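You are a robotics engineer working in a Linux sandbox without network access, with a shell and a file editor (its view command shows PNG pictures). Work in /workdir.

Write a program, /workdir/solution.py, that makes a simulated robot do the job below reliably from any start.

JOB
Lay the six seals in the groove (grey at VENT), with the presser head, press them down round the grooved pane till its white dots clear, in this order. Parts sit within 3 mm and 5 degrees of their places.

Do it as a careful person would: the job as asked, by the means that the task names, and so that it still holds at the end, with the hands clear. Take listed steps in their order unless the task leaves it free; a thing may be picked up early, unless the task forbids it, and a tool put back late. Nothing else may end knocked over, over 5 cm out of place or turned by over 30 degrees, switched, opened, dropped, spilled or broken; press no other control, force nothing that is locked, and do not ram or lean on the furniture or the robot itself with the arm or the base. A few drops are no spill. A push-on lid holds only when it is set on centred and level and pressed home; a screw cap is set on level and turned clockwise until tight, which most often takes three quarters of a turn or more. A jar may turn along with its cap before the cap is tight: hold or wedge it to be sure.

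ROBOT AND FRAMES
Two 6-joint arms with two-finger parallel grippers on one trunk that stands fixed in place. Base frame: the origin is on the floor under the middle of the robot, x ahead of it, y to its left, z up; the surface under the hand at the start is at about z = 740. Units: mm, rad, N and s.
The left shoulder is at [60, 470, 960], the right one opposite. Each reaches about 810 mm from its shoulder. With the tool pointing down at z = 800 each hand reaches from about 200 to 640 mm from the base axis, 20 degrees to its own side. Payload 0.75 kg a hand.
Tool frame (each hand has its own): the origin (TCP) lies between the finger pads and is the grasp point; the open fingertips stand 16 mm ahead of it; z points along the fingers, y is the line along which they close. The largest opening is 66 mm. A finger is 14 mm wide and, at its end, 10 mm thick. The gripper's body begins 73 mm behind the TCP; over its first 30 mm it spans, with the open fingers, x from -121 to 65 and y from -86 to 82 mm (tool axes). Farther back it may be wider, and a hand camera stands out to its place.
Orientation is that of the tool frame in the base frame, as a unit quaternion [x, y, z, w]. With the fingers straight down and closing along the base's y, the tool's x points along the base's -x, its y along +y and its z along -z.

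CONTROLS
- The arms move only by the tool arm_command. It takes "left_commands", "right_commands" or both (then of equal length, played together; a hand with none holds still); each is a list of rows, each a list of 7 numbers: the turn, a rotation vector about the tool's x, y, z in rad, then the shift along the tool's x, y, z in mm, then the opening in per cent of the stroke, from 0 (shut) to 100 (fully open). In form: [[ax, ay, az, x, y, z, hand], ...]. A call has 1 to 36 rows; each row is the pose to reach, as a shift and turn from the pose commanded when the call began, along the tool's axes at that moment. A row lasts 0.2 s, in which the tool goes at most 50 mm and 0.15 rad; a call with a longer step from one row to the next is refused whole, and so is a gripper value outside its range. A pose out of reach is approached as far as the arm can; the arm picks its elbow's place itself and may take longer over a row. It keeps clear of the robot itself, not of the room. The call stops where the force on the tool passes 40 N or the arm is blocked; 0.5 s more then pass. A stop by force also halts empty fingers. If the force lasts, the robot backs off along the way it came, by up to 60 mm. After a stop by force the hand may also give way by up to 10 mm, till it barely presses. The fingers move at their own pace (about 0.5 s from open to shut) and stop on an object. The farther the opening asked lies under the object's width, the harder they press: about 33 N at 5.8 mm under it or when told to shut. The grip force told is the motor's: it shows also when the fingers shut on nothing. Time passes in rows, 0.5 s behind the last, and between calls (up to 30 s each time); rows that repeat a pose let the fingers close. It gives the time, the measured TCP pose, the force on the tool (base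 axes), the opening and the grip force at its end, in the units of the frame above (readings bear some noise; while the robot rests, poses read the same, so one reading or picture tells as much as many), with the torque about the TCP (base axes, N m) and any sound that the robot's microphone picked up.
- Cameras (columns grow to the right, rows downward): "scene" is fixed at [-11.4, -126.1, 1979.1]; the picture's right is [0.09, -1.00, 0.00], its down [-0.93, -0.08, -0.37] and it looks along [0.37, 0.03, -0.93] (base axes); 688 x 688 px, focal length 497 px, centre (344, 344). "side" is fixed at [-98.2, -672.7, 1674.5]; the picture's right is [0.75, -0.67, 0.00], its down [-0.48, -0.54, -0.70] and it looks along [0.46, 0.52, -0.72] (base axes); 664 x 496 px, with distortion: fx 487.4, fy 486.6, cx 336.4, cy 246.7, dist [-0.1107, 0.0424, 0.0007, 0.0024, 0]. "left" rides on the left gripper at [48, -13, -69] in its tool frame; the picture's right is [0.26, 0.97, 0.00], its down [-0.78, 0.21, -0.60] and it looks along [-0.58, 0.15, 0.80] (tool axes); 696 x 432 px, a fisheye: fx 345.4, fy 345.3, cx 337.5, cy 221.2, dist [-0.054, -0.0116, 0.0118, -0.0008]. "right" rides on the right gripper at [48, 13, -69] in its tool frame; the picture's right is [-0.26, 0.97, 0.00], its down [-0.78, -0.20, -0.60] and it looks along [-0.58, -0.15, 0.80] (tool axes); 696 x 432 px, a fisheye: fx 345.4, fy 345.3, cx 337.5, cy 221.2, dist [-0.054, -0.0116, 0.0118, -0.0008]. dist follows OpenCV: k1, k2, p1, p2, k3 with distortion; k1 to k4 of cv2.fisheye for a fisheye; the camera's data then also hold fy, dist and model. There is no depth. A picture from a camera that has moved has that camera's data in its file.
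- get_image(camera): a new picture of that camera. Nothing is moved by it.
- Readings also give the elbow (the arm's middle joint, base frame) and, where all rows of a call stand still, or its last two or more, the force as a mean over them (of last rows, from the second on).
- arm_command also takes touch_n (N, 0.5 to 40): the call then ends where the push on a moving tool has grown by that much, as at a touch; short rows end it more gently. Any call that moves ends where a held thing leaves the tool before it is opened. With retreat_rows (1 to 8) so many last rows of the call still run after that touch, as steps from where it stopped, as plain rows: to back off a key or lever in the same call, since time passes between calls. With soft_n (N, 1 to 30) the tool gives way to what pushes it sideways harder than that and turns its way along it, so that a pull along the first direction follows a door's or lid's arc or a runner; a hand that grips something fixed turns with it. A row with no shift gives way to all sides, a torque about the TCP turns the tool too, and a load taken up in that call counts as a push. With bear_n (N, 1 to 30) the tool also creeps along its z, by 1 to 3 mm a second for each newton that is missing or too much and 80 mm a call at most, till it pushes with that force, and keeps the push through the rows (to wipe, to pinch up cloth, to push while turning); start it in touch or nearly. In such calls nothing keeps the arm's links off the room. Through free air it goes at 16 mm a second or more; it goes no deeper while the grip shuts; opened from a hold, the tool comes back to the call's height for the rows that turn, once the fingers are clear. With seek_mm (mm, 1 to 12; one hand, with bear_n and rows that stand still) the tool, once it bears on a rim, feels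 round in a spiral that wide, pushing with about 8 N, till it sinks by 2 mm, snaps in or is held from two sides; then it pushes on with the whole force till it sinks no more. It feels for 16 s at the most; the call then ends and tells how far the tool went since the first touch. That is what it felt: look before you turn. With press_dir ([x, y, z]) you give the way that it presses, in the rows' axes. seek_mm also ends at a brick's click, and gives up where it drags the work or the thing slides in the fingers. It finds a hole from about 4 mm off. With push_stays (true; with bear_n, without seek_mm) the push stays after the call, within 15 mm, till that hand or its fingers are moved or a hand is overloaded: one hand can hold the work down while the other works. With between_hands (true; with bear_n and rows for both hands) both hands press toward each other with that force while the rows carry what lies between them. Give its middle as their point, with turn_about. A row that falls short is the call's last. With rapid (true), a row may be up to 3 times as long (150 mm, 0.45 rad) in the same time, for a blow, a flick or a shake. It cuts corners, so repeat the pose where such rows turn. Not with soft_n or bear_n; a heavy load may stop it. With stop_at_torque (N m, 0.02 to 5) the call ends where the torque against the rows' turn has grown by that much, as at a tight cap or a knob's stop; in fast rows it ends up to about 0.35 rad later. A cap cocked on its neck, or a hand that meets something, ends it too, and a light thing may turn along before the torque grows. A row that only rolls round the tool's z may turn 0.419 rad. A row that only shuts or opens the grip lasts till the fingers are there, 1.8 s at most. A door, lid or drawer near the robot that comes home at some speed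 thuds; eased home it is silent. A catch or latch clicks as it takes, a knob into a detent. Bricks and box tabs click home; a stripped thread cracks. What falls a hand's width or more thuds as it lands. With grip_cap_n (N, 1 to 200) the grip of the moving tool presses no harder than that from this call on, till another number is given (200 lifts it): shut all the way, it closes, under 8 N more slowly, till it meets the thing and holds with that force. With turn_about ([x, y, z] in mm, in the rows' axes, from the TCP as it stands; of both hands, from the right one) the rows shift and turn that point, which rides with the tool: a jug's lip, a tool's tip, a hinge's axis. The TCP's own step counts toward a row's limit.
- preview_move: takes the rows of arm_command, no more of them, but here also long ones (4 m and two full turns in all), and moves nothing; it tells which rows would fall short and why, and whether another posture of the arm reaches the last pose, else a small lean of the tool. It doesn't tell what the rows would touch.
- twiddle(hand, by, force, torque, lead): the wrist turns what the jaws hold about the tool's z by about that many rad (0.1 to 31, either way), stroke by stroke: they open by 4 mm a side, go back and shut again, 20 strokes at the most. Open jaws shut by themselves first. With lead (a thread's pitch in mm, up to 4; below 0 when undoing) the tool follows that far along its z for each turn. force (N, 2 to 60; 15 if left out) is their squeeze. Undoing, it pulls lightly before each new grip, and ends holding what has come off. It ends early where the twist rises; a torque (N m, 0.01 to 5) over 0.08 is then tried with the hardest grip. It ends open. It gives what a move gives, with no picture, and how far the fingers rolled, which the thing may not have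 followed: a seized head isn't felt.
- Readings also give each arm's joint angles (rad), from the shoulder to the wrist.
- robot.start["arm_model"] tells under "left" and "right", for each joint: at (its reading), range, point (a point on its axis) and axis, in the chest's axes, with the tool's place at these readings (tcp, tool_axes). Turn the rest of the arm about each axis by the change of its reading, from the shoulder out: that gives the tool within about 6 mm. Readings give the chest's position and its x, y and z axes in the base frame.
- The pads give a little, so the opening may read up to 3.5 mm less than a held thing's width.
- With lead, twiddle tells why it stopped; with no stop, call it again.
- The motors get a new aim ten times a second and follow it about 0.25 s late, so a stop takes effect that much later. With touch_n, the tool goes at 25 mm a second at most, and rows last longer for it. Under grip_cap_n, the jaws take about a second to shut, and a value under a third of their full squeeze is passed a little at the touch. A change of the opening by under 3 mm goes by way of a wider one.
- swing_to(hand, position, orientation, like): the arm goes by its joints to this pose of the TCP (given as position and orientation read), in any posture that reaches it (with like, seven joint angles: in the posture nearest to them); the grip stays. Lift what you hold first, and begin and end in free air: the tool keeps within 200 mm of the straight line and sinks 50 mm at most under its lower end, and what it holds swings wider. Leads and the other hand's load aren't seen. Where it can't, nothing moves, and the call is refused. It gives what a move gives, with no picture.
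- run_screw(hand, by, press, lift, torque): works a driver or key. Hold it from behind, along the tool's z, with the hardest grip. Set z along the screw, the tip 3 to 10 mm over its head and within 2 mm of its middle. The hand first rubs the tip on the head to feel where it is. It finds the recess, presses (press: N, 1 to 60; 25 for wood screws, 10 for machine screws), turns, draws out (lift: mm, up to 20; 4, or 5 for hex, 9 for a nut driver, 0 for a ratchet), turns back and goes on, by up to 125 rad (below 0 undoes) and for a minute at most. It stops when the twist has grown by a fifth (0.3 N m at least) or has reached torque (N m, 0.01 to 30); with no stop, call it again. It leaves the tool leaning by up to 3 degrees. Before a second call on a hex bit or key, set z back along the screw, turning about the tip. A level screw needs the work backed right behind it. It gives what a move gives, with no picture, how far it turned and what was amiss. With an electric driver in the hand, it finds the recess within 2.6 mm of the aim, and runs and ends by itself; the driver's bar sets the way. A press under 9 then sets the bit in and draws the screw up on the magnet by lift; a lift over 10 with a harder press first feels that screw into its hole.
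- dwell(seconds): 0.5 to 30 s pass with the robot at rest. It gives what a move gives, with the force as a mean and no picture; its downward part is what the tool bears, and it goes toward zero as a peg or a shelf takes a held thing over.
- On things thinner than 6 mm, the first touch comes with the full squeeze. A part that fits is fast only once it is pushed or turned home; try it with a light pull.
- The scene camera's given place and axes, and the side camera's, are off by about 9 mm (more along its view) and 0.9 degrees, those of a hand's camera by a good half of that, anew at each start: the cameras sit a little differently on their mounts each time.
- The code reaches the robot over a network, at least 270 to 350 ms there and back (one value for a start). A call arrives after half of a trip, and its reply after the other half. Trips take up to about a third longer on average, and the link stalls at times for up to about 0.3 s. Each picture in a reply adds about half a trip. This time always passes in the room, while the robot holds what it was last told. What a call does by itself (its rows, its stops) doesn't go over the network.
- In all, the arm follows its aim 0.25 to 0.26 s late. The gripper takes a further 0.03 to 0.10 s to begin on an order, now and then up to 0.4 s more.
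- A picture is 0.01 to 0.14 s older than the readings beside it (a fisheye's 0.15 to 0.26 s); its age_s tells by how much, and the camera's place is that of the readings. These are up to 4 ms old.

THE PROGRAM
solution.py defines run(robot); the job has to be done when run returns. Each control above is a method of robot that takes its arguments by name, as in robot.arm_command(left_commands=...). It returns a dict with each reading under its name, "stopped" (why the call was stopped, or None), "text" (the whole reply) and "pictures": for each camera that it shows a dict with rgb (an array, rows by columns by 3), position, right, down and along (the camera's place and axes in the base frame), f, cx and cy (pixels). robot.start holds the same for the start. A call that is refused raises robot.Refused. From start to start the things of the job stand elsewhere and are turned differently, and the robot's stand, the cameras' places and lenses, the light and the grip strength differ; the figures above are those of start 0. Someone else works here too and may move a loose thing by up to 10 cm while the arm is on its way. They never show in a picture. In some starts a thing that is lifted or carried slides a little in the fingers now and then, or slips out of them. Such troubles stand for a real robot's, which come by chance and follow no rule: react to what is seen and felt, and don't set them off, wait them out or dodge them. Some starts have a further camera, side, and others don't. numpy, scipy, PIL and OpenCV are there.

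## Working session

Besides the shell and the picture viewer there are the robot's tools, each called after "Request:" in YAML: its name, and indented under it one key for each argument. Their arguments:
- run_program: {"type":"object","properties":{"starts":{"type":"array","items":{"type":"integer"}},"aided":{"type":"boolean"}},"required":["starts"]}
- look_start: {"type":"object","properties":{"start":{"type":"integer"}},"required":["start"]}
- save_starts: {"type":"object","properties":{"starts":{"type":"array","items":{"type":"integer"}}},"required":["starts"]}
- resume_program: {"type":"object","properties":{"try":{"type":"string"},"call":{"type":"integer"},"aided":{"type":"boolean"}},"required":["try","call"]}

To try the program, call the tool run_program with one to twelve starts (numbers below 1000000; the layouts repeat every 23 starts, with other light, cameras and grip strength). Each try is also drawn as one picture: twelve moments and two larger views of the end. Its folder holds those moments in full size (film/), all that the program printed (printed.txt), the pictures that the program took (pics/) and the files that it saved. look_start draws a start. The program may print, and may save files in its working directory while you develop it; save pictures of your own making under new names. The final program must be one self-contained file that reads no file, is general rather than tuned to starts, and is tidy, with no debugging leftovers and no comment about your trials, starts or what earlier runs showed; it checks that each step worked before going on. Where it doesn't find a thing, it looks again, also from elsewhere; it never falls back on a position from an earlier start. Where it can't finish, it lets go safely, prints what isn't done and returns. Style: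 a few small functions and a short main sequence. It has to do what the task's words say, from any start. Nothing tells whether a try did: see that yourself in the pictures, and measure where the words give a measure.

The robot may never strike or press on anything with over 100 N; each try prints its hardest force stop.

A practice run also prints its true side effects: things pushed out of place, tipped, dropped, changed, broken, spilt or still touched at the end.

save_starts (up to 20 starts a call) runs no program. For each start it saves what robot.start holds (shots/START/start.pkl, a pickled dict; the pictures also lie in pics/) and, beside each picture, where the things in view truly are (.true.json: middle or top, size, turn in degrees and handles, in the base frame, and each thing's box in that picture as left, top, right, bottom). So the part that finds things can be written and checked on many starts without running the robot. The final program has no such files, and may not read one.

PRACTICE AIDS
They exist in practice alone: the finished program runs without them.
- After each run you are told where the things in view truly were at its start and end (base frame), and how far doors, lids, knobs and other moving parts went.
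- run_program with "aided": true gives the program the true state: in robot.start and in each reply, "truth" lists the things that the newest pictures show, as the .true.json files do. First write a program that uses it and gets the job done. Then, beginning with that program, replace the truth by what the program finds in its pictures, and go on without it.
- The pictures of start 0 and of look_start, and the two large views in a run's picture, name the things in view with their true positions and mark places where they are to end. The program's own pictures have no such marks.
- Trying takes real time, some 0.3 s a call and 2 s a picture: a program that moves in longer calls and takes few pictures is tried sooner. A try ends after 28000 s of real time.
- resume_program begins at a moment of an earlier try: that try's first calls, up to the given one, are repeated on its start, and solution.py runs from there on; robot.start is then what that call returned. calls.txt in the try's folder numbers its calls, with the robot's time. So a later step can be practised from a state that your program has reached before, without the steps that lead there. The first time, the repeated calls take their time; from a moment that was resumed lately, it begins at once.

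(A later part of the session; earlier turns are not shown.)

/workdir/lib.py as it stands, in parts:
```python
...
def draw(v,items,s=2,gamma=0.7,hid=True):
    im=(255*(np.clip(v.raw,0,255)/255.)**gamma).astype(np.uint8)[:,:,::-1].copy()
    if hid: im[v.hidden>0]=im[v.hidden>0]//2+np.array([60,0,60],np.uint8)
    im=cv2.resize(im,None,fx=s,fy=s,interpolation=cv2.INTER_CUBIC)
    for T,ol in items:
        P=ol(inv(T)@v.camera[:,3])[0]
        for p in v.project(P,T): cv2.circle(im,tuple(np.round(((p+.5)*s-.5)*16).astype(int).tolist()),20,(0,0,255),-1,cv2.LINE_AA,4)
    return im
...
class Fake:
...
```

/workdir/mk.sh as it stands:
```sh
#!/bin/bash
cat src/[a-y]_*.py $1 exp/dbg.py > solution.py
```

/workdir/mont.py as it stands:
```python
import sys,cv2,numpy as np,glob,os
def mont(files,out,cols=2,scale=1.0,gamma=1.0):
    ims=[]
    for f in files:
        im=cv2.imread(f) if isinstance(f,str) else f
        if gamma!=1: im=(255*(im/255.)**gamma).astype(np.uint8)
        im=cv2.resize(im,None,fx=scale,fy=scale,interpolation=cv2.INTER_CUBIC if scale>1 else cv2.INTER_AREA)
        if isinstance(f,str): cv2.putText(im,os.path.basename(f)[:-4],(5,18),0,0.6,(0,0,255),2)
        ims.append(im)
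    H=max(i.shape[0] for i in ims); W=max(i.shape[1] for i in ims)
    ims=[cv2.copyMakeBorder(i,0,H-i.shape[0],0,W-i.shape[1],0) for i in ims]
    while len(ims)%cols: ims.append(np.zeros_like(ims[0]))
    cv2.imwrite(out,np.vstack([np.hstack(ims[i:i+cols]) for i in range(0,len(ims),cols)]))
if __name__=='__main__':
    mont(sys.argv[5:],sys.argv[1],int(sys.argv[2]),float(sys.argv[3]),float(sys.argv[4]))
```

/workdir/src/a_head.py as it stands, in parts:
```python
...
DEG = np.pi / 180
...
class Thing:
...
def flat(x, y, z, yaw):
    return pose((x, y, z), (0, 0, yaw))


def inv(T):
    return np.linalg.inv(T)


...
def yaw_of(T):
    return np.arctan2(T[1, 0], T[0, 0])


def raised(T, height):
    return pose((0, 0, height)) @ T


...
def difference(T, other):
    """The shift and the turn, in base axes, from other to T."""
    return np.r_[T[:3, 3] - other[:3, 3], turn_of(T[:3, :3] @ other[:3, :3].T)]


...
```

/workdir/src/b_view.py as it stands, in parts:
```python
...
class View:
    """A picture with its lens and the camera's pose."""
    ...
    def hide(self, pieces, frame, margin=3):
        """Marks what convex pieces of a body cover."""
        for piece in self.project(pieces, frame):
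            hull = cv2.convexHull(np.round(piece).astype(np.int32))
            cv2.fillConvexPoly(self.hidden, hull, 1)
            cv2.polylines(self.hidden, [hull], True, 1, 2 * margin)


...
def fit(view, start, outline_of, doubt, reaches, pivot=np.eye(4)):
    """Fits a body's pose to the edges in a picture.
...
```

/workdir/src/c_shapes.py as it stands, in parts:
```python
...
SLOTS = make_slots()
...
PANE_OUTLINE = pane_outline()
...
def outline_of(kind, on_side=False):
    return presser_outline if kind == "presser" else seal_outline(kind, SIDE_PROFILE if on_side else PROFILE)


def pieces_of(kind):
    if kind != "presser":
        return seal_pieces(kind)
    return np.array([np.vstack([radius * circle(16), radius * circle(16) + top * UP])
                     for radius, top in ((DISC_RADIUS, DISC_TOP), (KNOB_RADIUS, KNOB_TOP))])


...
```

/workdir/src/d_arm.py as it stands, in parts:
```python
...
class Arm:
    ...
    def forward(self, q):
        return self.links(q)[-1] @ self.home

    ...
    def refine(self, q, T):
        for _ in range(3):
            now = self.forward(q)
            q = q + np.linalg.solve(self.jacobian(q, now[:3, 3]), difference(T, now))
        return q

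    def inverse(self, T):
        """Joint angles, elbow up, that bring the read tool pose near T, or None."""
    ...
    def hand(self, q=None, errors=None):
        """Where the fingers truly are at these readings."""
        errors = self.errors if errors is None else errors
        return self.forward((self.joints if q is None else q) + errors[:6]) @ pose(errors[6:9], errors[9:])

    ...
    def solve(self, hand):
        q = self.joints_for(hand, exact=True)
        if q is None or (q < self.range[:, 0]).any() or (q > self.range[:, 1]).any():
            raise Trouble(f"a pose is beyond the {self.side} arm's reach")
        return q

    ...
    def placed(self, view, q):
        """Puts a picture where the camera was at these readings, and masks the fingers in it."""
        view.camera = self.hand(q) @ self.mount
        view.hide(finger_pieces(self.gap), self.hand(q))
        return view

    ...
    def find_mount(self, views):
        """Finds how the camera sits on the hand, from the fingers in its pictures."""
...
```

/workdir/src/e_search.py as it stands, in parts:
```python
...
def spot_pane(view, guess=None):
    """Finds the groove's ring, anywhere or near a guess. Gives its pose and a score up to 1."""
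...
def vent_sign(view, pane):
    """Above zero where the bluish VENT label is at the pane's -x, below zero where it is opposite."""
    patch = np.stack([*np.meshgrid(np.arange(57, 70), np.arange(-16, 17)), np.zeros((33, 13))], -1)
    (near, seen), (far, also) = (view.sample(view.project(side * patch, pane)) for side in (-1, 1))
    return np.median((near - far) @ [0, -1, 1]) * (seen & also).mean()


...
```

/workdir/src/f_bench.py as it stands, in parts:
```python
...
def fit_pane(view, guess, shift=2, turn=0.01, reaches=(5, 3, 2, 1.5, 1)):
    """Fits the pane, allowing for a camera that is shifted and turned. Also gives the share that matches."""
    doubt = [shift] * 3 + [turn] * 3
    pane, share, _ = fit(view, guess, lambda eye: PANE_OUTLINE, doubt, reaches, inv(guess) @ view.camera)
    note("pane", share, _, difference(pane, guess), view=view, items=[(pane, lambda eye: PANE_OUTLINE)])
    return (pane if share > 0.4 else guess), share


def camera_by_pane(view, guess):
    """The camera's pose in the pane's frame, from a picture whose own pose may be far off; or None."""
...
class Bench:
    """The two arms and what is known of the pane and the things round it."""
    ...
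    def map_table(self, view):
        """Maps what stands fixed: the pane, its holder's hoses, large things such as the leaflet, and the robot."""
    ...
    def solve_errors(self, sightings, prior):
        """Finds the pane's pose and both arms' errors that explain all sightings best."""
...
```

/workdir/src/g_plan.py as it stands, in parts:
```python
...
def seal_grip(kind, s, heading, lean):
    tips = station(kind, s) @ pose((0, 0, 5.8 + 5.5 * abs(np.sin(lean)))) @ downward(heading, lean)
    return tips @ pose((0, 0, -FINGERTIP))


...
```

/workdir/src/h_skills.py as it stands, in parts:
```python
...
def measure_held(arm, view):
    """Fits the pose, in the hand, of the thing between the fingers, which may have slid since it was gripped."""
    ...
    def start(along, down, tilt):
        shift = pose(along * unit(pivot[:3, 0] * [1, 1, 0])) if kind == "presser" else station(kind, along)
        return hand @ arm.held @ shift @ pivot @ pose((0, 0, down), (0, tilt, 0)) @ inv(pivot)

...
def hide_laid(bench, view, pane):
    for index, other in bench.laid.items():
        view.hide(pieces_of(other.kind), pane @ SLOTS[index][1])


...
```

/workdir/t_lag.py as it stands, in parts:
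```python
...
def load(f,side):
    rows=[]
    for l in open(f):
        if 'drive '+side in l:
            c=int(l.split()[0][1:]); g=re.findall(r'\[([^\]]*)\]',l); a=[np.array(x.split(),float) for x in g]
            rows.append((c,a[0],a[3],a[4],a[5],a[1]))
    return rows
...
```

View /workdir/v/a.png

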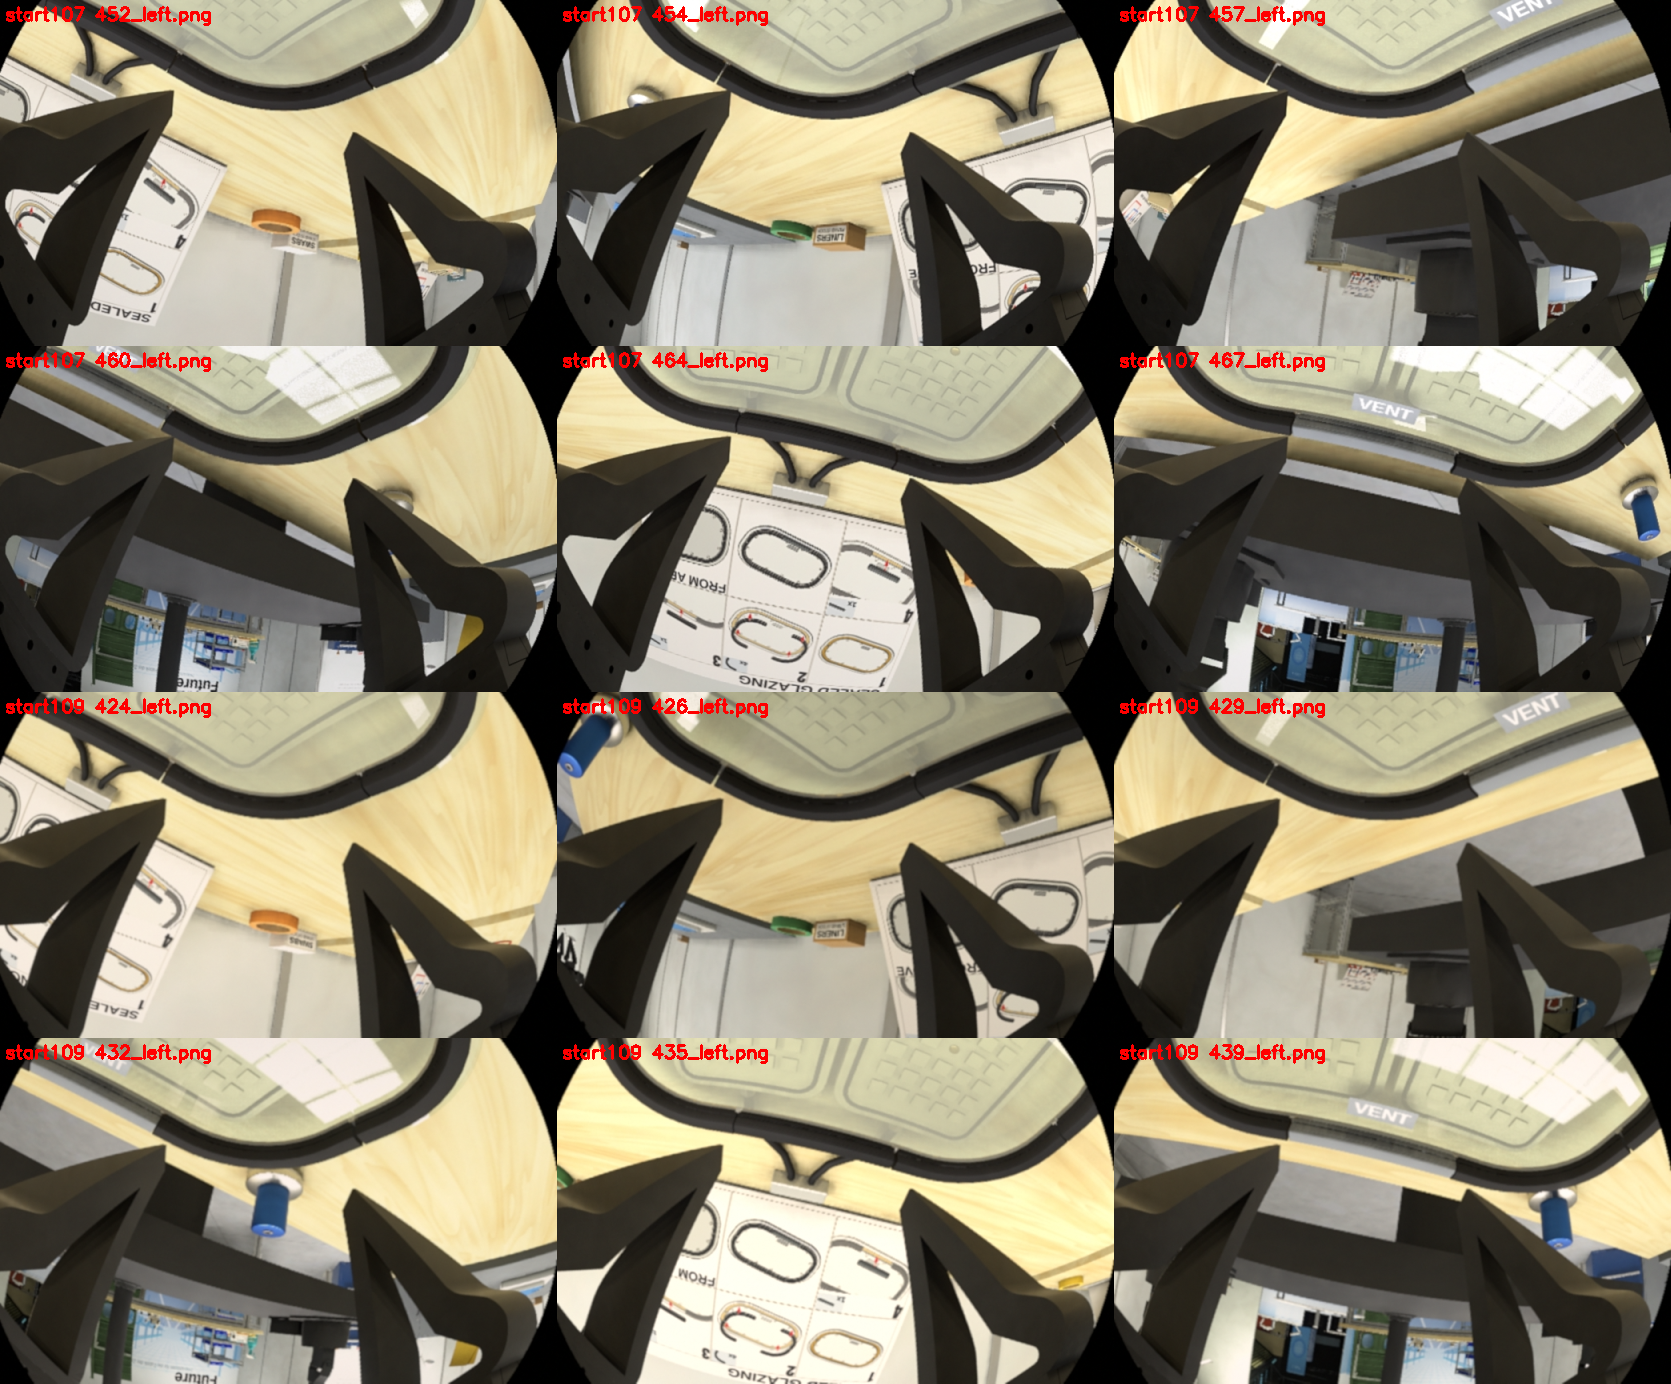

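View /workdir/runs/041_start107/film.png

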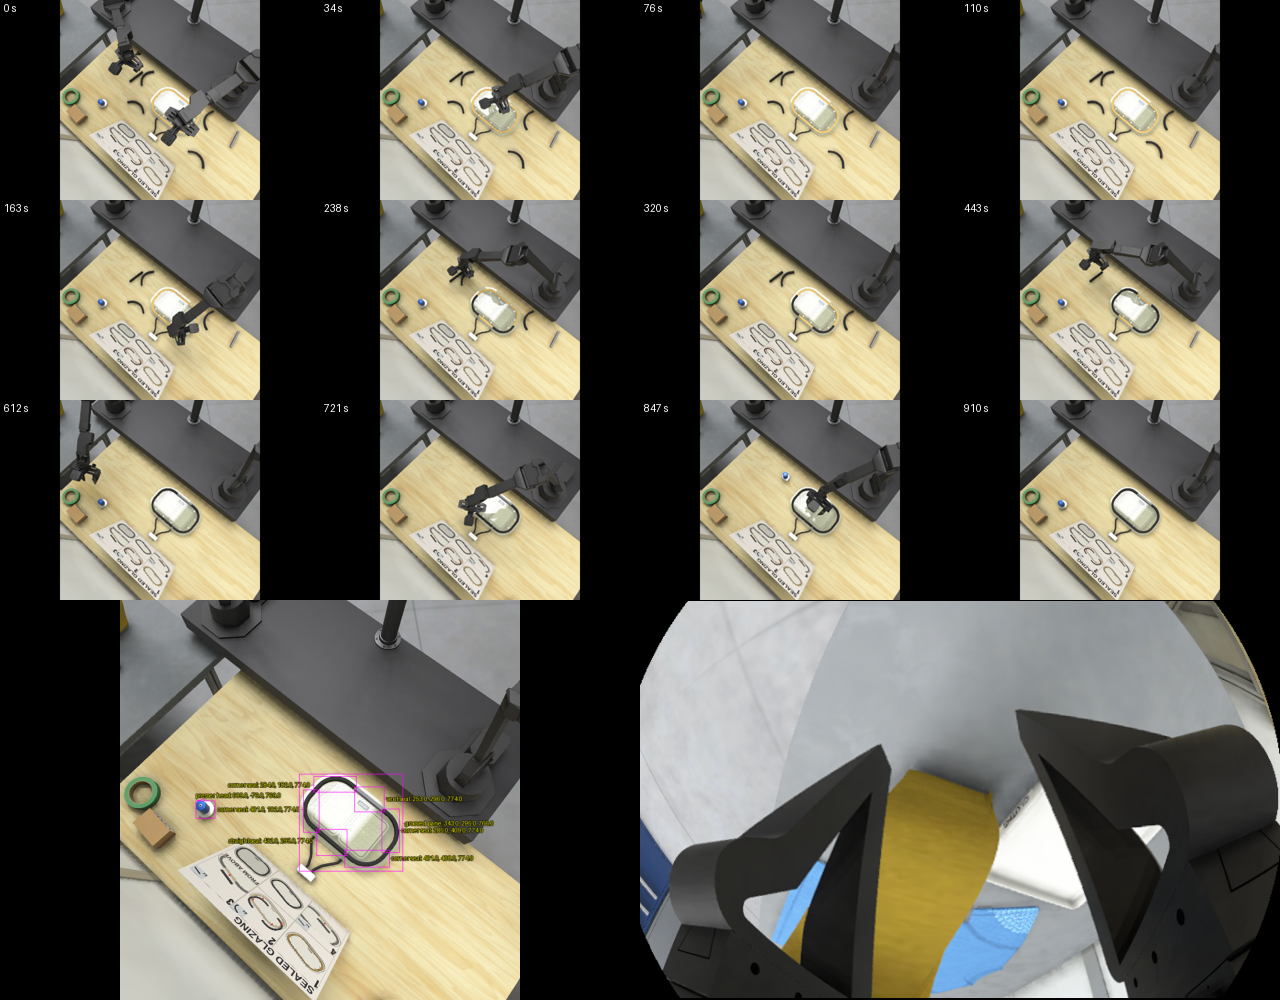

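```bash
cd /workdir; for r in 107 100; do echo $r; ls runs/041_start$r/pics/*.png | xargs -n1 basename | sort -n | sed 's/.png//; s/_left/L/; s/_right/R/; s/_scene/_SCENE/' | tr '\n' ' '; echo; done; cat runs/041_start107/pics/452_left.json | head -c 600
```

```text
107
000L 000R 000_SCENE 000_side 006_SCENE 010L 013L 016L 019L 021L 027R 029R 032R 035R 037R 041_SCENE 042_SCENE 046L 048L 056_SCENE 060L 062L 072L 076L 078L 095L 097L 100L 106L 109L 111L 128L 130L 132L 139L 141L 144L 154L 167L 177L 186_SCENE 189L 191L 199L 202L 205L 219L 221L 223L 226L 233L 235L 237L 248L 251L 254L 261L 263L 265L 280L 284L 286L 293L 295L 297L 312L 316L 318L 321L 324L 328L 331L 337R 339R 346R 348R 359L 361L 367L 369L 376L 382L 388L 394L 401L 407L 413L 419L 426L 432L 438L 444L 452L 454L 457L 460L 464L 467L 470_SCENE 473R 475R 481R 483R 491_SCENE 
100
000L 000R 000_SCENE 000_side 007_SCENE 011L 014L 018L 022L 025L 032R 034R 037R 039R 042R 046_SCENE 047_SCENE 051L 054L 062L 066L 069L 084L 087L 089L 096L 098L 101L 115L 117L 119L 128L 131L 133L 146L 149L 151L 165L 167L 169L 185L 202L 218L 220L 222L 224L 227L 233L 235L 237L 248L 254R 256R 262_SCENE 265L 267L 278L 280L 282L 295L 297L 299L 307L 309L 311L 320L 324L 326L 329L 333L 336L 339L 345R 347R 356R 358R 369L 371L 379L 382L 388L 394L 400L 407L 413L 419L 425L 432L 438L 444L 450L 457L 464L 466L 469L 472L 476L 479L 482_SCENE 485R 487R 497_SCENE 500R 502R 510R 512R 520_SCENE 
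{"position": [291.5, 329.0, 897.2], "right": [-0.6767, 0.7247, -0.1302], "down": [0.2233, 0.3707, 0.9016], "along": [0.7016, 0.581, -0.4127], "f": 345.4, "cx": 337.5, "cy": 221.2, "fy": 345.3, "dist": [-0.054, -0.0116, 0.0118, -0.0008], "model": "fisheye", "age_s": 0.246}
```

```bash
cd /workdir; python3 - <<'E'
from lib import *
ims=[]
for n in (139,144,154,167,177,205):
    f='runs/041_start107/pics/%03d_left'%n; im=cv2.imread(f+'.png'); im=(255*(im/255.)**0.7).astype(np.uint8); cv2.putText(im,str(n),(5,20),0,0.6,(0,0,255),2); ims.append(im)
    print(n,json.load(open(f+'.json'))['position'])
mont(ims,'v/a.png',2)
E
grep -n get_image runs/041_start107/calls.txt | sed -n 26,36p
```

```text
139 [217.2, 3.1, 896.4]
144 [354.7, 446.5, 877.7]
154 [351.6, 448.1, 873.9]
167 [357.6, 443.4, 878.5]
177 [217.6, 0.7, 935.2]
205 [372.9, 454.8, 863.7]
86:86 200.2 s get_image
88:88 202.2 s get_image
103:103 226.1 s get_image
105:105 231.8 s get_image
107:107 234.4 s get_image
113:113 243.2 s get_image
115:115 249.2 s get_image
117:117 252.2 s get_image
126:126 266.7 s get_image
138:138 284.1 s get_image
147:147 300.8 s get_image
```

View /workdir/v/a.png

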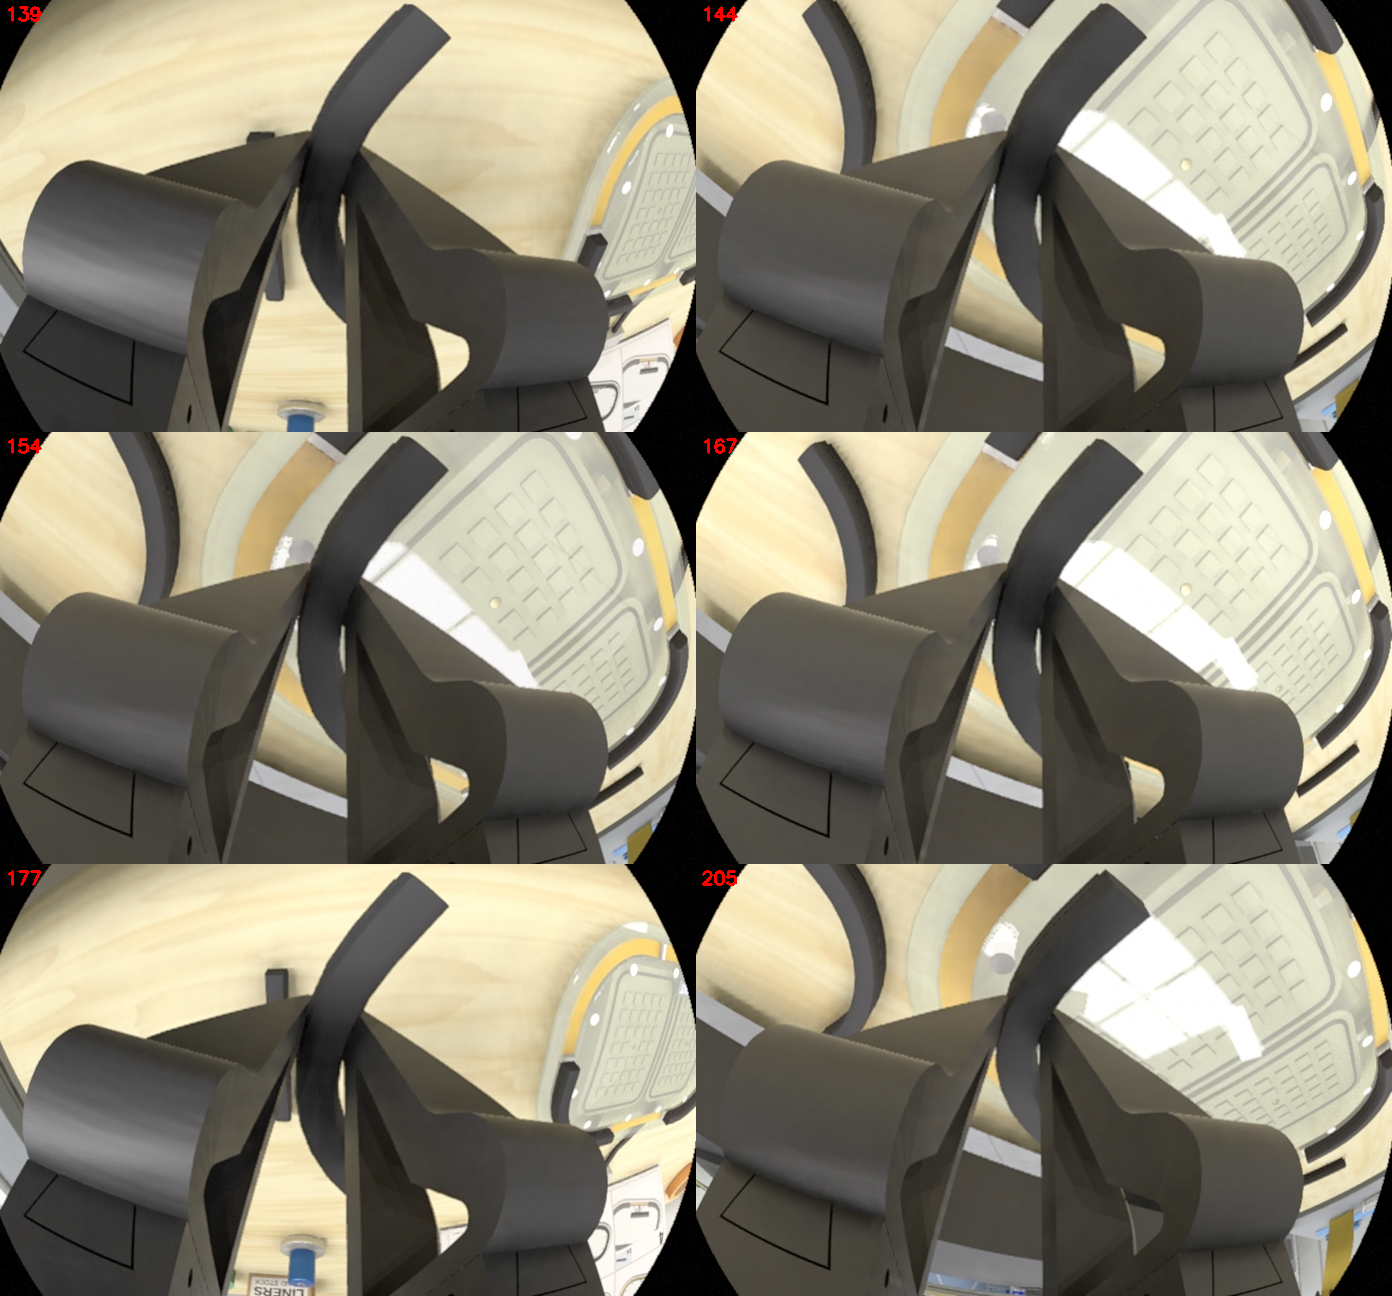

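```bash
cd /workdir; sed -n 117,146p runs/041_start107/calls.txt | tr '\n' ';'; cat > solution.py <<'E'
def run(robot):
    print({k:v for k,v in robot.start.items() if k.startswith(('left_','stop'))})
    print([(t['name'],t['centre'],t['yaw'],t['tilt'],t['foot_top_z']) for t in robot.start.get('truth') or []])
E
```

```text
117 252.2 s get_image;118 254.7 s arm_command;119 255.9 s arm_command;120 257.3 s arm_command;121 258.4 s arm_command;122 259.6 s arm_command;123 262.0 s arm_command;124 264.3 s arm_command;125 266.3 s arm_command;126 266.7 s get_image;127 269.1 s arm_command;128 270.2 s arm_command;129 271.2 s arm_command;130 272.5 s arm_command;131 273.5 s arm_command;132 274.6 s arm_command;133 275.7 s arm_command;134 276.9 s arm_command;135 279.4 s arm_command;136 281.6 s arm_command;137 283.7 s arm_command;138 284.1 s get_image;139 286.5 s arm_command;140 287.8 s arm_command;141 288.9 s arm_command;142 290.2 s arm_command;143 291.4 s arm_command;144 292.9 s arm_command;145 295.4 s arm_command;146 300.4 s arm_command;
```

Request:
resume_program:
  try: "runs/041_start107"
  call: 123

```text
start 107: the program ran to its end; ended at 260 s after 0 calls; force stops 1, the hardest at 50 N; side effects: seal corner3 is still touched; picture: runs/042_start107/film.png
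truly, at the start (base frame, mm): corner seal middle [472.0, 92.0, 748.0], turned 96.0 degrees; corner seal middle [472.0, 574.0, 748.0], turned 82.0 degrees; corner seal middle [253.0, 483.0, 748.0], turned -162.0 degrees; corner seal middle [289.0, 4.0, 748.0], turned -179.0 degrees; straight seal middle [331.0, -46.0, 748.0], turned -9.0 degrees; vent seal middle [243.0, 678.0, 748.0], turned -171.0 degrees; presser head middle [603.0, -82.0, 769.0], turned -17.0 degrees; grooved pane middle [343.0, 295.0, 766.0], turned -90.0 degrees; seal leaflet middle [691.0, 295.0, 873.0], turned -90.0 degrees
truly, at the end (base frame, mm): corner seal middle [403.0, 79.0, 748.0], turned 117.0 degrees; corner seal middle [402.0, 408.0, 774.0], turned -46.0 degrees; corner seal middle [253.0, 483.0, 748.0], turned -162.0 degrees; corner seal middle [282.0, 409.0, 779.0], turned 45.0 degrees; straight seal middle [331.0, -46.0, 748.0], turned -9.0 degrees; vent seal middle [243.0, 678.0, 748.0], turned -171.0 degrees; presser head middle [603.0, -82.0, 769.0], turned -17.0 degrees; grooved pane middle [343.0, 295.0, 766.0], turned -90.0 degrees; seal leaflet middle [691.0, 295.0, 873.0], turned -90.0 degrees
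{'stopped': None, 'left_position': [295.1, 435.5, 786.8], 'left_orientation': [0.981, 0.192, -0.006, 0.005], 'left_wrist_force': [4.2, -0.3, -0.3], 'left_torque': [0.02, 0.1, -0.1], 'left_gripper_width': 11.4, 'left_finger_force': 22.7, 'left_joint angles': [0.134, 0.124, 0.0, 2.52, 0.024, 0.504, -2.644], 'left_elbow': [155.3, 456.2, 1247.4], 'stops so far': '1, the hardest at 50 N'}
[]
```

```bash
cd /workdir; cat > solution.py <<'E'
def run(robot):
    print({k:v for k,v in robot.start.items() if k.startswith(('left_','stop'))})
    for z in (1,1,1,1,1,1,1,1):
        r=robot.arm_command(left_commands=[[0,0,0,0,0,z,0]]*2)
        print(r['stopped'],r['left_position'],r['left_wrist_force'],r['left_torque'])
E
```

```text
(no output)
```

Request:
resume_program:
  try: "runs/041_start107"
  call: 122

```text
start 107: the program ran to its end; ended at 265 s after 8 calls; force stops 1, the hardest at 50 N; side effects: seal corner3 is still touched; picture: runs/043_start107/film.png
truly, at the start (base frame, mm): corner seal middle [472.0, 92.0, 748.0], turned 96.0 degrees; corner seal middle [472.0, 574.0, 748.0], turned 82.0 degrees; corner seal middle [253.0, 483.0, 748.0], turned -162.0 degrees; corner seal middle [289.0, 4.0, 748.0], turned -179.0 degrees; straight seal middle [331.0, -46.0, 748.0], turned -9.0 degrees; vent seal middle [243.0, 678.0, 748.0], turned -171.0 degrees; presser head middle [603.0, -82.0, 769.0], turned -17.0 degrees; grooved pane middle [343.0, 295.0, 766.0], turned -90.0 degrees; seal leaflet middle [691.0, 295.0, 873.0], turned -90.0 degrees
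truly, at the end (base frame, mm): corner seal middle [403.0, 79.0, 748.0], turned 117.0 degrees; corner seal middle [401.0, 408.0, 774.0], turned -45.0 degrees; corner seal middle [253.0, 483.0, 748.0], turned -162.0 degrees; corner seal middle [278.0, 410.0, 778.0], turned 45.0 degrees; straight seal middle [331.0, -46.0, 748.0], turned -9.0 degrees; vent seal middle [243.0, 678.0, 748.0], turned -171.0 degrees; presser head middle [603.0, -82.0, 769.0], turned -17.0 degrees; grooved pane middle [343.0, 295.0, 766.0], turned -90.0 degrees; seal leaflet middle [691.0, 295.0, 873.0], turned -90.0 degrees
{'stopped': 'stopped in row 2 (left hand): the force on the tool passed its limit at 50 N (the readings are from after the stop); the commanded pose is now the measured one', 'left_position': [291.5, 436.1, 785.5], 'left_orientation': [0.981, 0.192, -0.009, 0.002], 'left_wrist_force': [-2.3, -1.3, 10.6], 'left_torque': [-0.2, -0.07, -0.06], 'left_gripper_width': 11.4, 'left_finger_force': 22.7, 'left_joint angles': [0.138, 0.126, 0.0, 2.529, 0.017, 0.504, -2.634], 'left_elbow': [156.3, 456.2, 1247.4], 'stops so far': '1, the hardest at 50 N', 'stopped in row 2 (left hand)': 'the force on the tool passed its limit at 50 N (the readings are from after the stop); the commanded pose is now the measured one'}
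None [291.4, 436.0, 785.7] [1.6, -1.0, 2.0] [-0.05, 0.02, 0.02]
None [291.4, 436.0, 785.7] [1.0, -1.1, 3.9] [-0.07, 0.23, 0.08]
None [291.5, 436.0, 785.7] [-0.1, 0.0, 7.5] [-0.03, 0.27, 0.06]
None [291.5, 436.0, 785.6] [-3.8, 0.1, 12.0] [-0.12, 0.27, 0.02]
None [291.6, 436.1, 785.5] [-6.8, -0.2, 18.6] [-0.13, 0.25, 0.03]
None [291.7, 436.1, 785.4] [-6.0, 2.2, 24.8] [-0.29, 0.41, 0.02]
None [291.7, 436.2, 785.3] [-4.4, 2.3, 26.2] [-0.26, 0.45, -0.02]
None [291.7, 436.2, 785.3] [-5.8, 3.6, 32.4] [-0.26, 0.48, 0.02]
```

```bash
cd /workdir; ./mk.sh exp/none.py
```

```text
(no output)
```

Request:
run_program:
  starts: [107,100]
  aided: true

```text
start 107: the program ran to its end; ended at 785 s after 376 calls; force stops 0; side effects: none; picture: runs/044_start107/film.png
truly, at the start (base frame, mm): corner seal middle [472.0, 92.0, 748.0], turned 96.0 degrees; corner seal middle [472.0, 574.0, 748.0], turned 82.0 degrees; corner seal middle [253.0, 483.0, 748.0], turned -162.0 degrees; corner seal middle [289.0, 4.0, 748.0], turned -179.0 degrees; straight seal middle [331.0, -46.0, 748.0], turned -9.0 degrees; vent seal middle [243.0, 678.0, 748.0], turned -171.0 degrees; presser head middle [603.0, -82.0, 769.0], turned -17.0 degrees; grooved pane middle [343.0, 295.0, 766.0], turned -90.0 degrees; seal leaflet middle [691.0, 295.0, 873.0], turned -90.0 degrees
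truly, at the end (base frame, mm): corner seal middle [401.0, 182.0, 774.0], turned -135.0 degrees; corner seal middle [401.0, 408.0, 774.0], turned -45.0 degrees; corner seal middle [285.0, 182.0, 774.0], turned 136.0 degrees; corner seal middle [284.0, 408.0, 774.0], turned 45.0 degrees; straight seal middle [433.0, 295.0, 774.0], turned -90.0 degrees; vent seal middle [252.0, 296.0, 774.0], turned 90.0 degrees; presser head middle [605.0, -79.0, 769.0], turned -9.0 degrees; grooved pane middle [343.0, 295.0, 766.0], turned -90.0 degrees
Trouble in seal_pane: the corner is not where it was

start 100: the program ran to its end; ended at 841 s after 420 calls; force stops 0; side effects: none; picture: runs/044_start100/film.png
truly, at the start (base frame, mm): corner seal middle [539.0, -15.0, 748.0], turned -178.0 degrees; corner seal middle [614.0, 610.0, 748.0], turned 122.0 degrees; corner seal middle [366.0, 469.0, 748.0], turned 27.0 degrees; corner seal middle [374.0, 51.0, 748.0], turned 144.0 degrees; straight seal middle [425.0, -99.0, 748.0], turned 5.0 degrees; vent seal middle [374.0, 625.0, 748.0], turned -147.0 degrees; presser head middle [602.0, -143.0, 769.0], turned 165.0 degrees; grooved pane middle [449.0, 260.0, 766.0], turned -90.0 degrees; seal leaflet middle [797.0, 260.0, 873.0], turned -90.0 degrees
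truly, at the end (base frame, mm): corner seal middle [391.0, 146.0, 774.0], turned 135.0 degrees; corner seal middle [506.0, 147.0, 774.0], turned -135.0 degrees; corner seal middle [506.0, 373.0, 774.0], turned -44.0 degrees; corner seal middle [390.0, 373.0, 774.0], turned 45.0 degrees; straight seal middle [539.0, 260.0, 774.0], turned 90.0 degrees; vent seal middle [359.0, 261.0, 774.0], turned 90.0 degrees; presser head middle [610.0, -138.0, 769.0], turned 164.0 degrees; grooved pane middle [449.0, 260.0, 766.0], turned -90.0 degrees
Trouble in seal_pane: the corner is not where it was
```

Request:
save_starts:
  starts: [107,100]

```text
shots/107: start.pkl, pics/000_scene.true.json, pics/000_right.true.json, pics/000_left.true.json, pics/000_side.true.json
shots/100: start.pkl, pics/000_scene.true.json, pics/000_right.true.json, pics/000_left.true.json, pics/000_side.true.json
```

```bash
cd /workdir; cat > offline.py <<'E'
from lib import *
def pic(f):
    p=json.load(open(f)); p['rgb']=cv2.imread(f[:-5]+'.png')[:,:,::-1].copy(); v=View(p); v.raw=p['rgb']; return v
def files(run,cam): return [f for f in sorted(glob.glob(run+'/pics/*%s.json'%cam),key=lambda x:int(os.path.basename(x).split('_')[0])) if not os.path.basename(f).startswith('000')]
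def joints_of(arm,v):
    T=v.camera@inv(arm.told_mount); return arm.refine(arm.inverse(T),T)
def calibrated(run,k):
    b=Bench(Fake(k)); v=pic(files(run,'scene')[0]); pane=spot_pane(v)[0]; b.pane=pane@flat(0,0,0,np.pi*(vent_sign(v,pane)<0)); b.map_table(v)
    sightings,prior=[],b.pane
    for arm in b.arms:
        shots={}
        for f in files(run,arm.side)[:5]:
            v=pic(f); shots[v]=joints_of(arm,v)
        arm.gap=66; arm.find_mount(shots)
        for view in 2*list(shots):
            if view in shots and (camera:=camera_by_pane(arm.placed(view,shots[view]),b.pane)) is not None:
                sightings.append((arm,shots.pop(view),camera)); b.solve_errors(sightings,prior)
    print('pane',b.pane[:3,3],yaw_of(b.pane)/DEG,len(sightings))
    return b
def look(arm,run,n,gap):
    v=pic('%s/pics/%03d_%s.json'%(run,n,arm.side)); arm.joints=joints_of(arm,v); arm.gap=gap
    return arm.placed(v,arm.joints)
E
cat > t_107.py <<'E'
from offline import *
run='runs/041_start107'; b=calibrated(run,107); arm=b.arms[0]
for i in (0,1): b.laid[i]=Thing('corner',b.pane@SLOTS[i][1])
arm.load=Thing('corner',np.eye(4))
v=look(arm,run,139,11.4)
best=max(((fit(v,arm.hand()@inv(seal_grip('corner',s,h,0)),outline_of('corner'),[3,0.5,1.2,0.008,0.03,0.03],(3,2,1,0.7)),s,h) for s in range(-40,41,4) for h in (0,np.pi)),key=lambda e:e[0][1]*e[0][2])
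print(best[0][1:],best[1:]); arm.held=inv(arm.hand())@best[0][0]
pane=b.pane; ims=[]
for n in (141,144,154,167):
    v=look(arm,run,n,11.4); held=measure_held(arm,v); hide_laid(b,v,pane); v.hide(pieces_of('corner'),arm.hand()@held)
    p,share=fit_pane(v,pane); print(n,share,difference(p@SLOTS[2][1],b.pane@SLOTS[2][1]),difference(held,arm.held)); pane=p
    ims.append(draw(v,[(p,lambda eye:PANE_OUTLINE),(arm.hand()@held,outline_of('corner'))],1.4))
mont(ims,'v/a.png',2)
E
export OMP_NUM_THREADS=1 OPENBLAS_NUM_THREADS=1; sleep 5; python3 t_107.py
```

```text
pane [342.91 297.83 770.  ] -0.1940546343627612 10
(np.float64(0.9787234042553191), 46) (-24, 0)
141 0.945054945054945 [ 0.   -0.48 -0.44  0.    0.   -0.  ] [ 0.22  0.02 -0.8   0.    0.   -0.  ]
144 0.921875 [ 0.08 -0.42 -0.47  0.    0.   -0.  ] [ 0.06 -0.14  0.39  0.   -0.01  0.01]
154 0.8688524590163934 [ 0.2  -0.47 -0.41 -0.    0.   -0.  ] [-0.39  0.45 -0.28  0.    0.   -0.02]
167 0.8372093023255814 [ 0.16 -0.27 -0.7  -0.    0.   -0.  ] [-1.43  0.61 -1.26  0.   -0.   -0.02]
```

```bash
cd /workdir; cat >> t_107.py <<'E'
    
v=look(arm,run,144,11.4); held=measure_held(arm,v)
for h in (24,19,8,0):
    q=arm.solve(raised(pane@SLOTS[2][1],h)@inv(held)); print(h,arm.forward(q)[:3,3],np.round(q,3).tolist())
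pickle.dump((arm.errors,arm.mount,held,pane),open('v/s107.pkl','wb'))
E
python3 t_107.py | tail -4; cat > solution.py <<'E'
def run(robot):
    print({k:v for k,v in robot.start.items() if k.startswith(('left_','stop'))})
E
```

```text
24 [293.82 436.57 808.91] [0.13, 0.029, 2.523, 0.026, 0.583, -2.639]
19 [293.84 436.64 803.9 ] [0.13, 0.048, 2.527, 0.026, 0.561, -2.64]
8 [293.89 436.8  792.88] [0.13, 0.091, 2.533, 0.027, 0.511, -2.64]
0 [293.93 436.92 784.86] [0.13, 0.123, 2.536, 0.028, 0.476, -2.641]
```

Request:
resume_program:
  try: "runs/041_start107"
  call: 121

```text
start 107: the program ran to its end; ended at 253 s after 0 calls; force stops 0; side effects: seal corner3 is still touched; picture: runs/046_start107/film.png
truly, at the start (base frame, mm): corner seal middle [472.0, 92.0, 748.0], turned 96.0 degrees; corner seal middle [472.0, 574.0, 748.0], turned 82.0 degrees; corner seal middle [253.0, 483.0, 748.0], turned -162.0 degrees; corner seal middle [289.0, 4.0, 748.0], turned -179.0 degrees; straight seal middle [331.0, -46.0, 748.0], turned -9.0 degrees; vent seal middle [243.0, 678.0, 748.0], turned -171.0 degrees; presser head middle [603.0, -82.0, 769.0], turned -17.0 degrees; grooved pane middle [343.0, 295.0, 766.0], turned -90.0 degrees; seal leaflet middle [691.0, 295.0, 873.0], turned -90.0 degrees
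truly, at the end (base frame, mm): corner seal middle [403.0, 79.0, 748.0], turned 117.0 degrees; corner seal middle [401.0, 408.0, 774.0], turned -45.0 degrees; corner seal middle [253.0, 483.0, 748.0], turned -162.0 degrees; corner seal middle [278.0, 410.0, 778.0], turned 46.0 degrees; straight seal middle [331.0, -46.0, 748.0], turned -9.0 degrees; vent seal middle [243.0, 678.0, 748.0], turned -171.0 degrees; presser head middle [603.0, -82.0, 769.0], turned -17.0 degrees; grooved pane middle [343.0, 295.0, 766.0], turned -90.0 degrees; seal leaflet middle [691.0, 295.0, 873.0], turned -90.0 degrees
{'stopped': None, 'left_position': [291.2, 436.2, 786.4], 'left_orientation': [0.981, 0.193, -0.011, 0.001], 'left_wrist_force': [3.4, 0.1, 6.9], 'left_torque': [-0.08, 0.44, 0.09], 'left_gripper_width': 11.4, 'left_finger_force': 22.7, 'left_joint angles': [0.138, 0.122, 0.0, 2.527, 0.017, 0.51, -2.63], 'left_elbow': [155.3, 456.2, 1248.4]}
```

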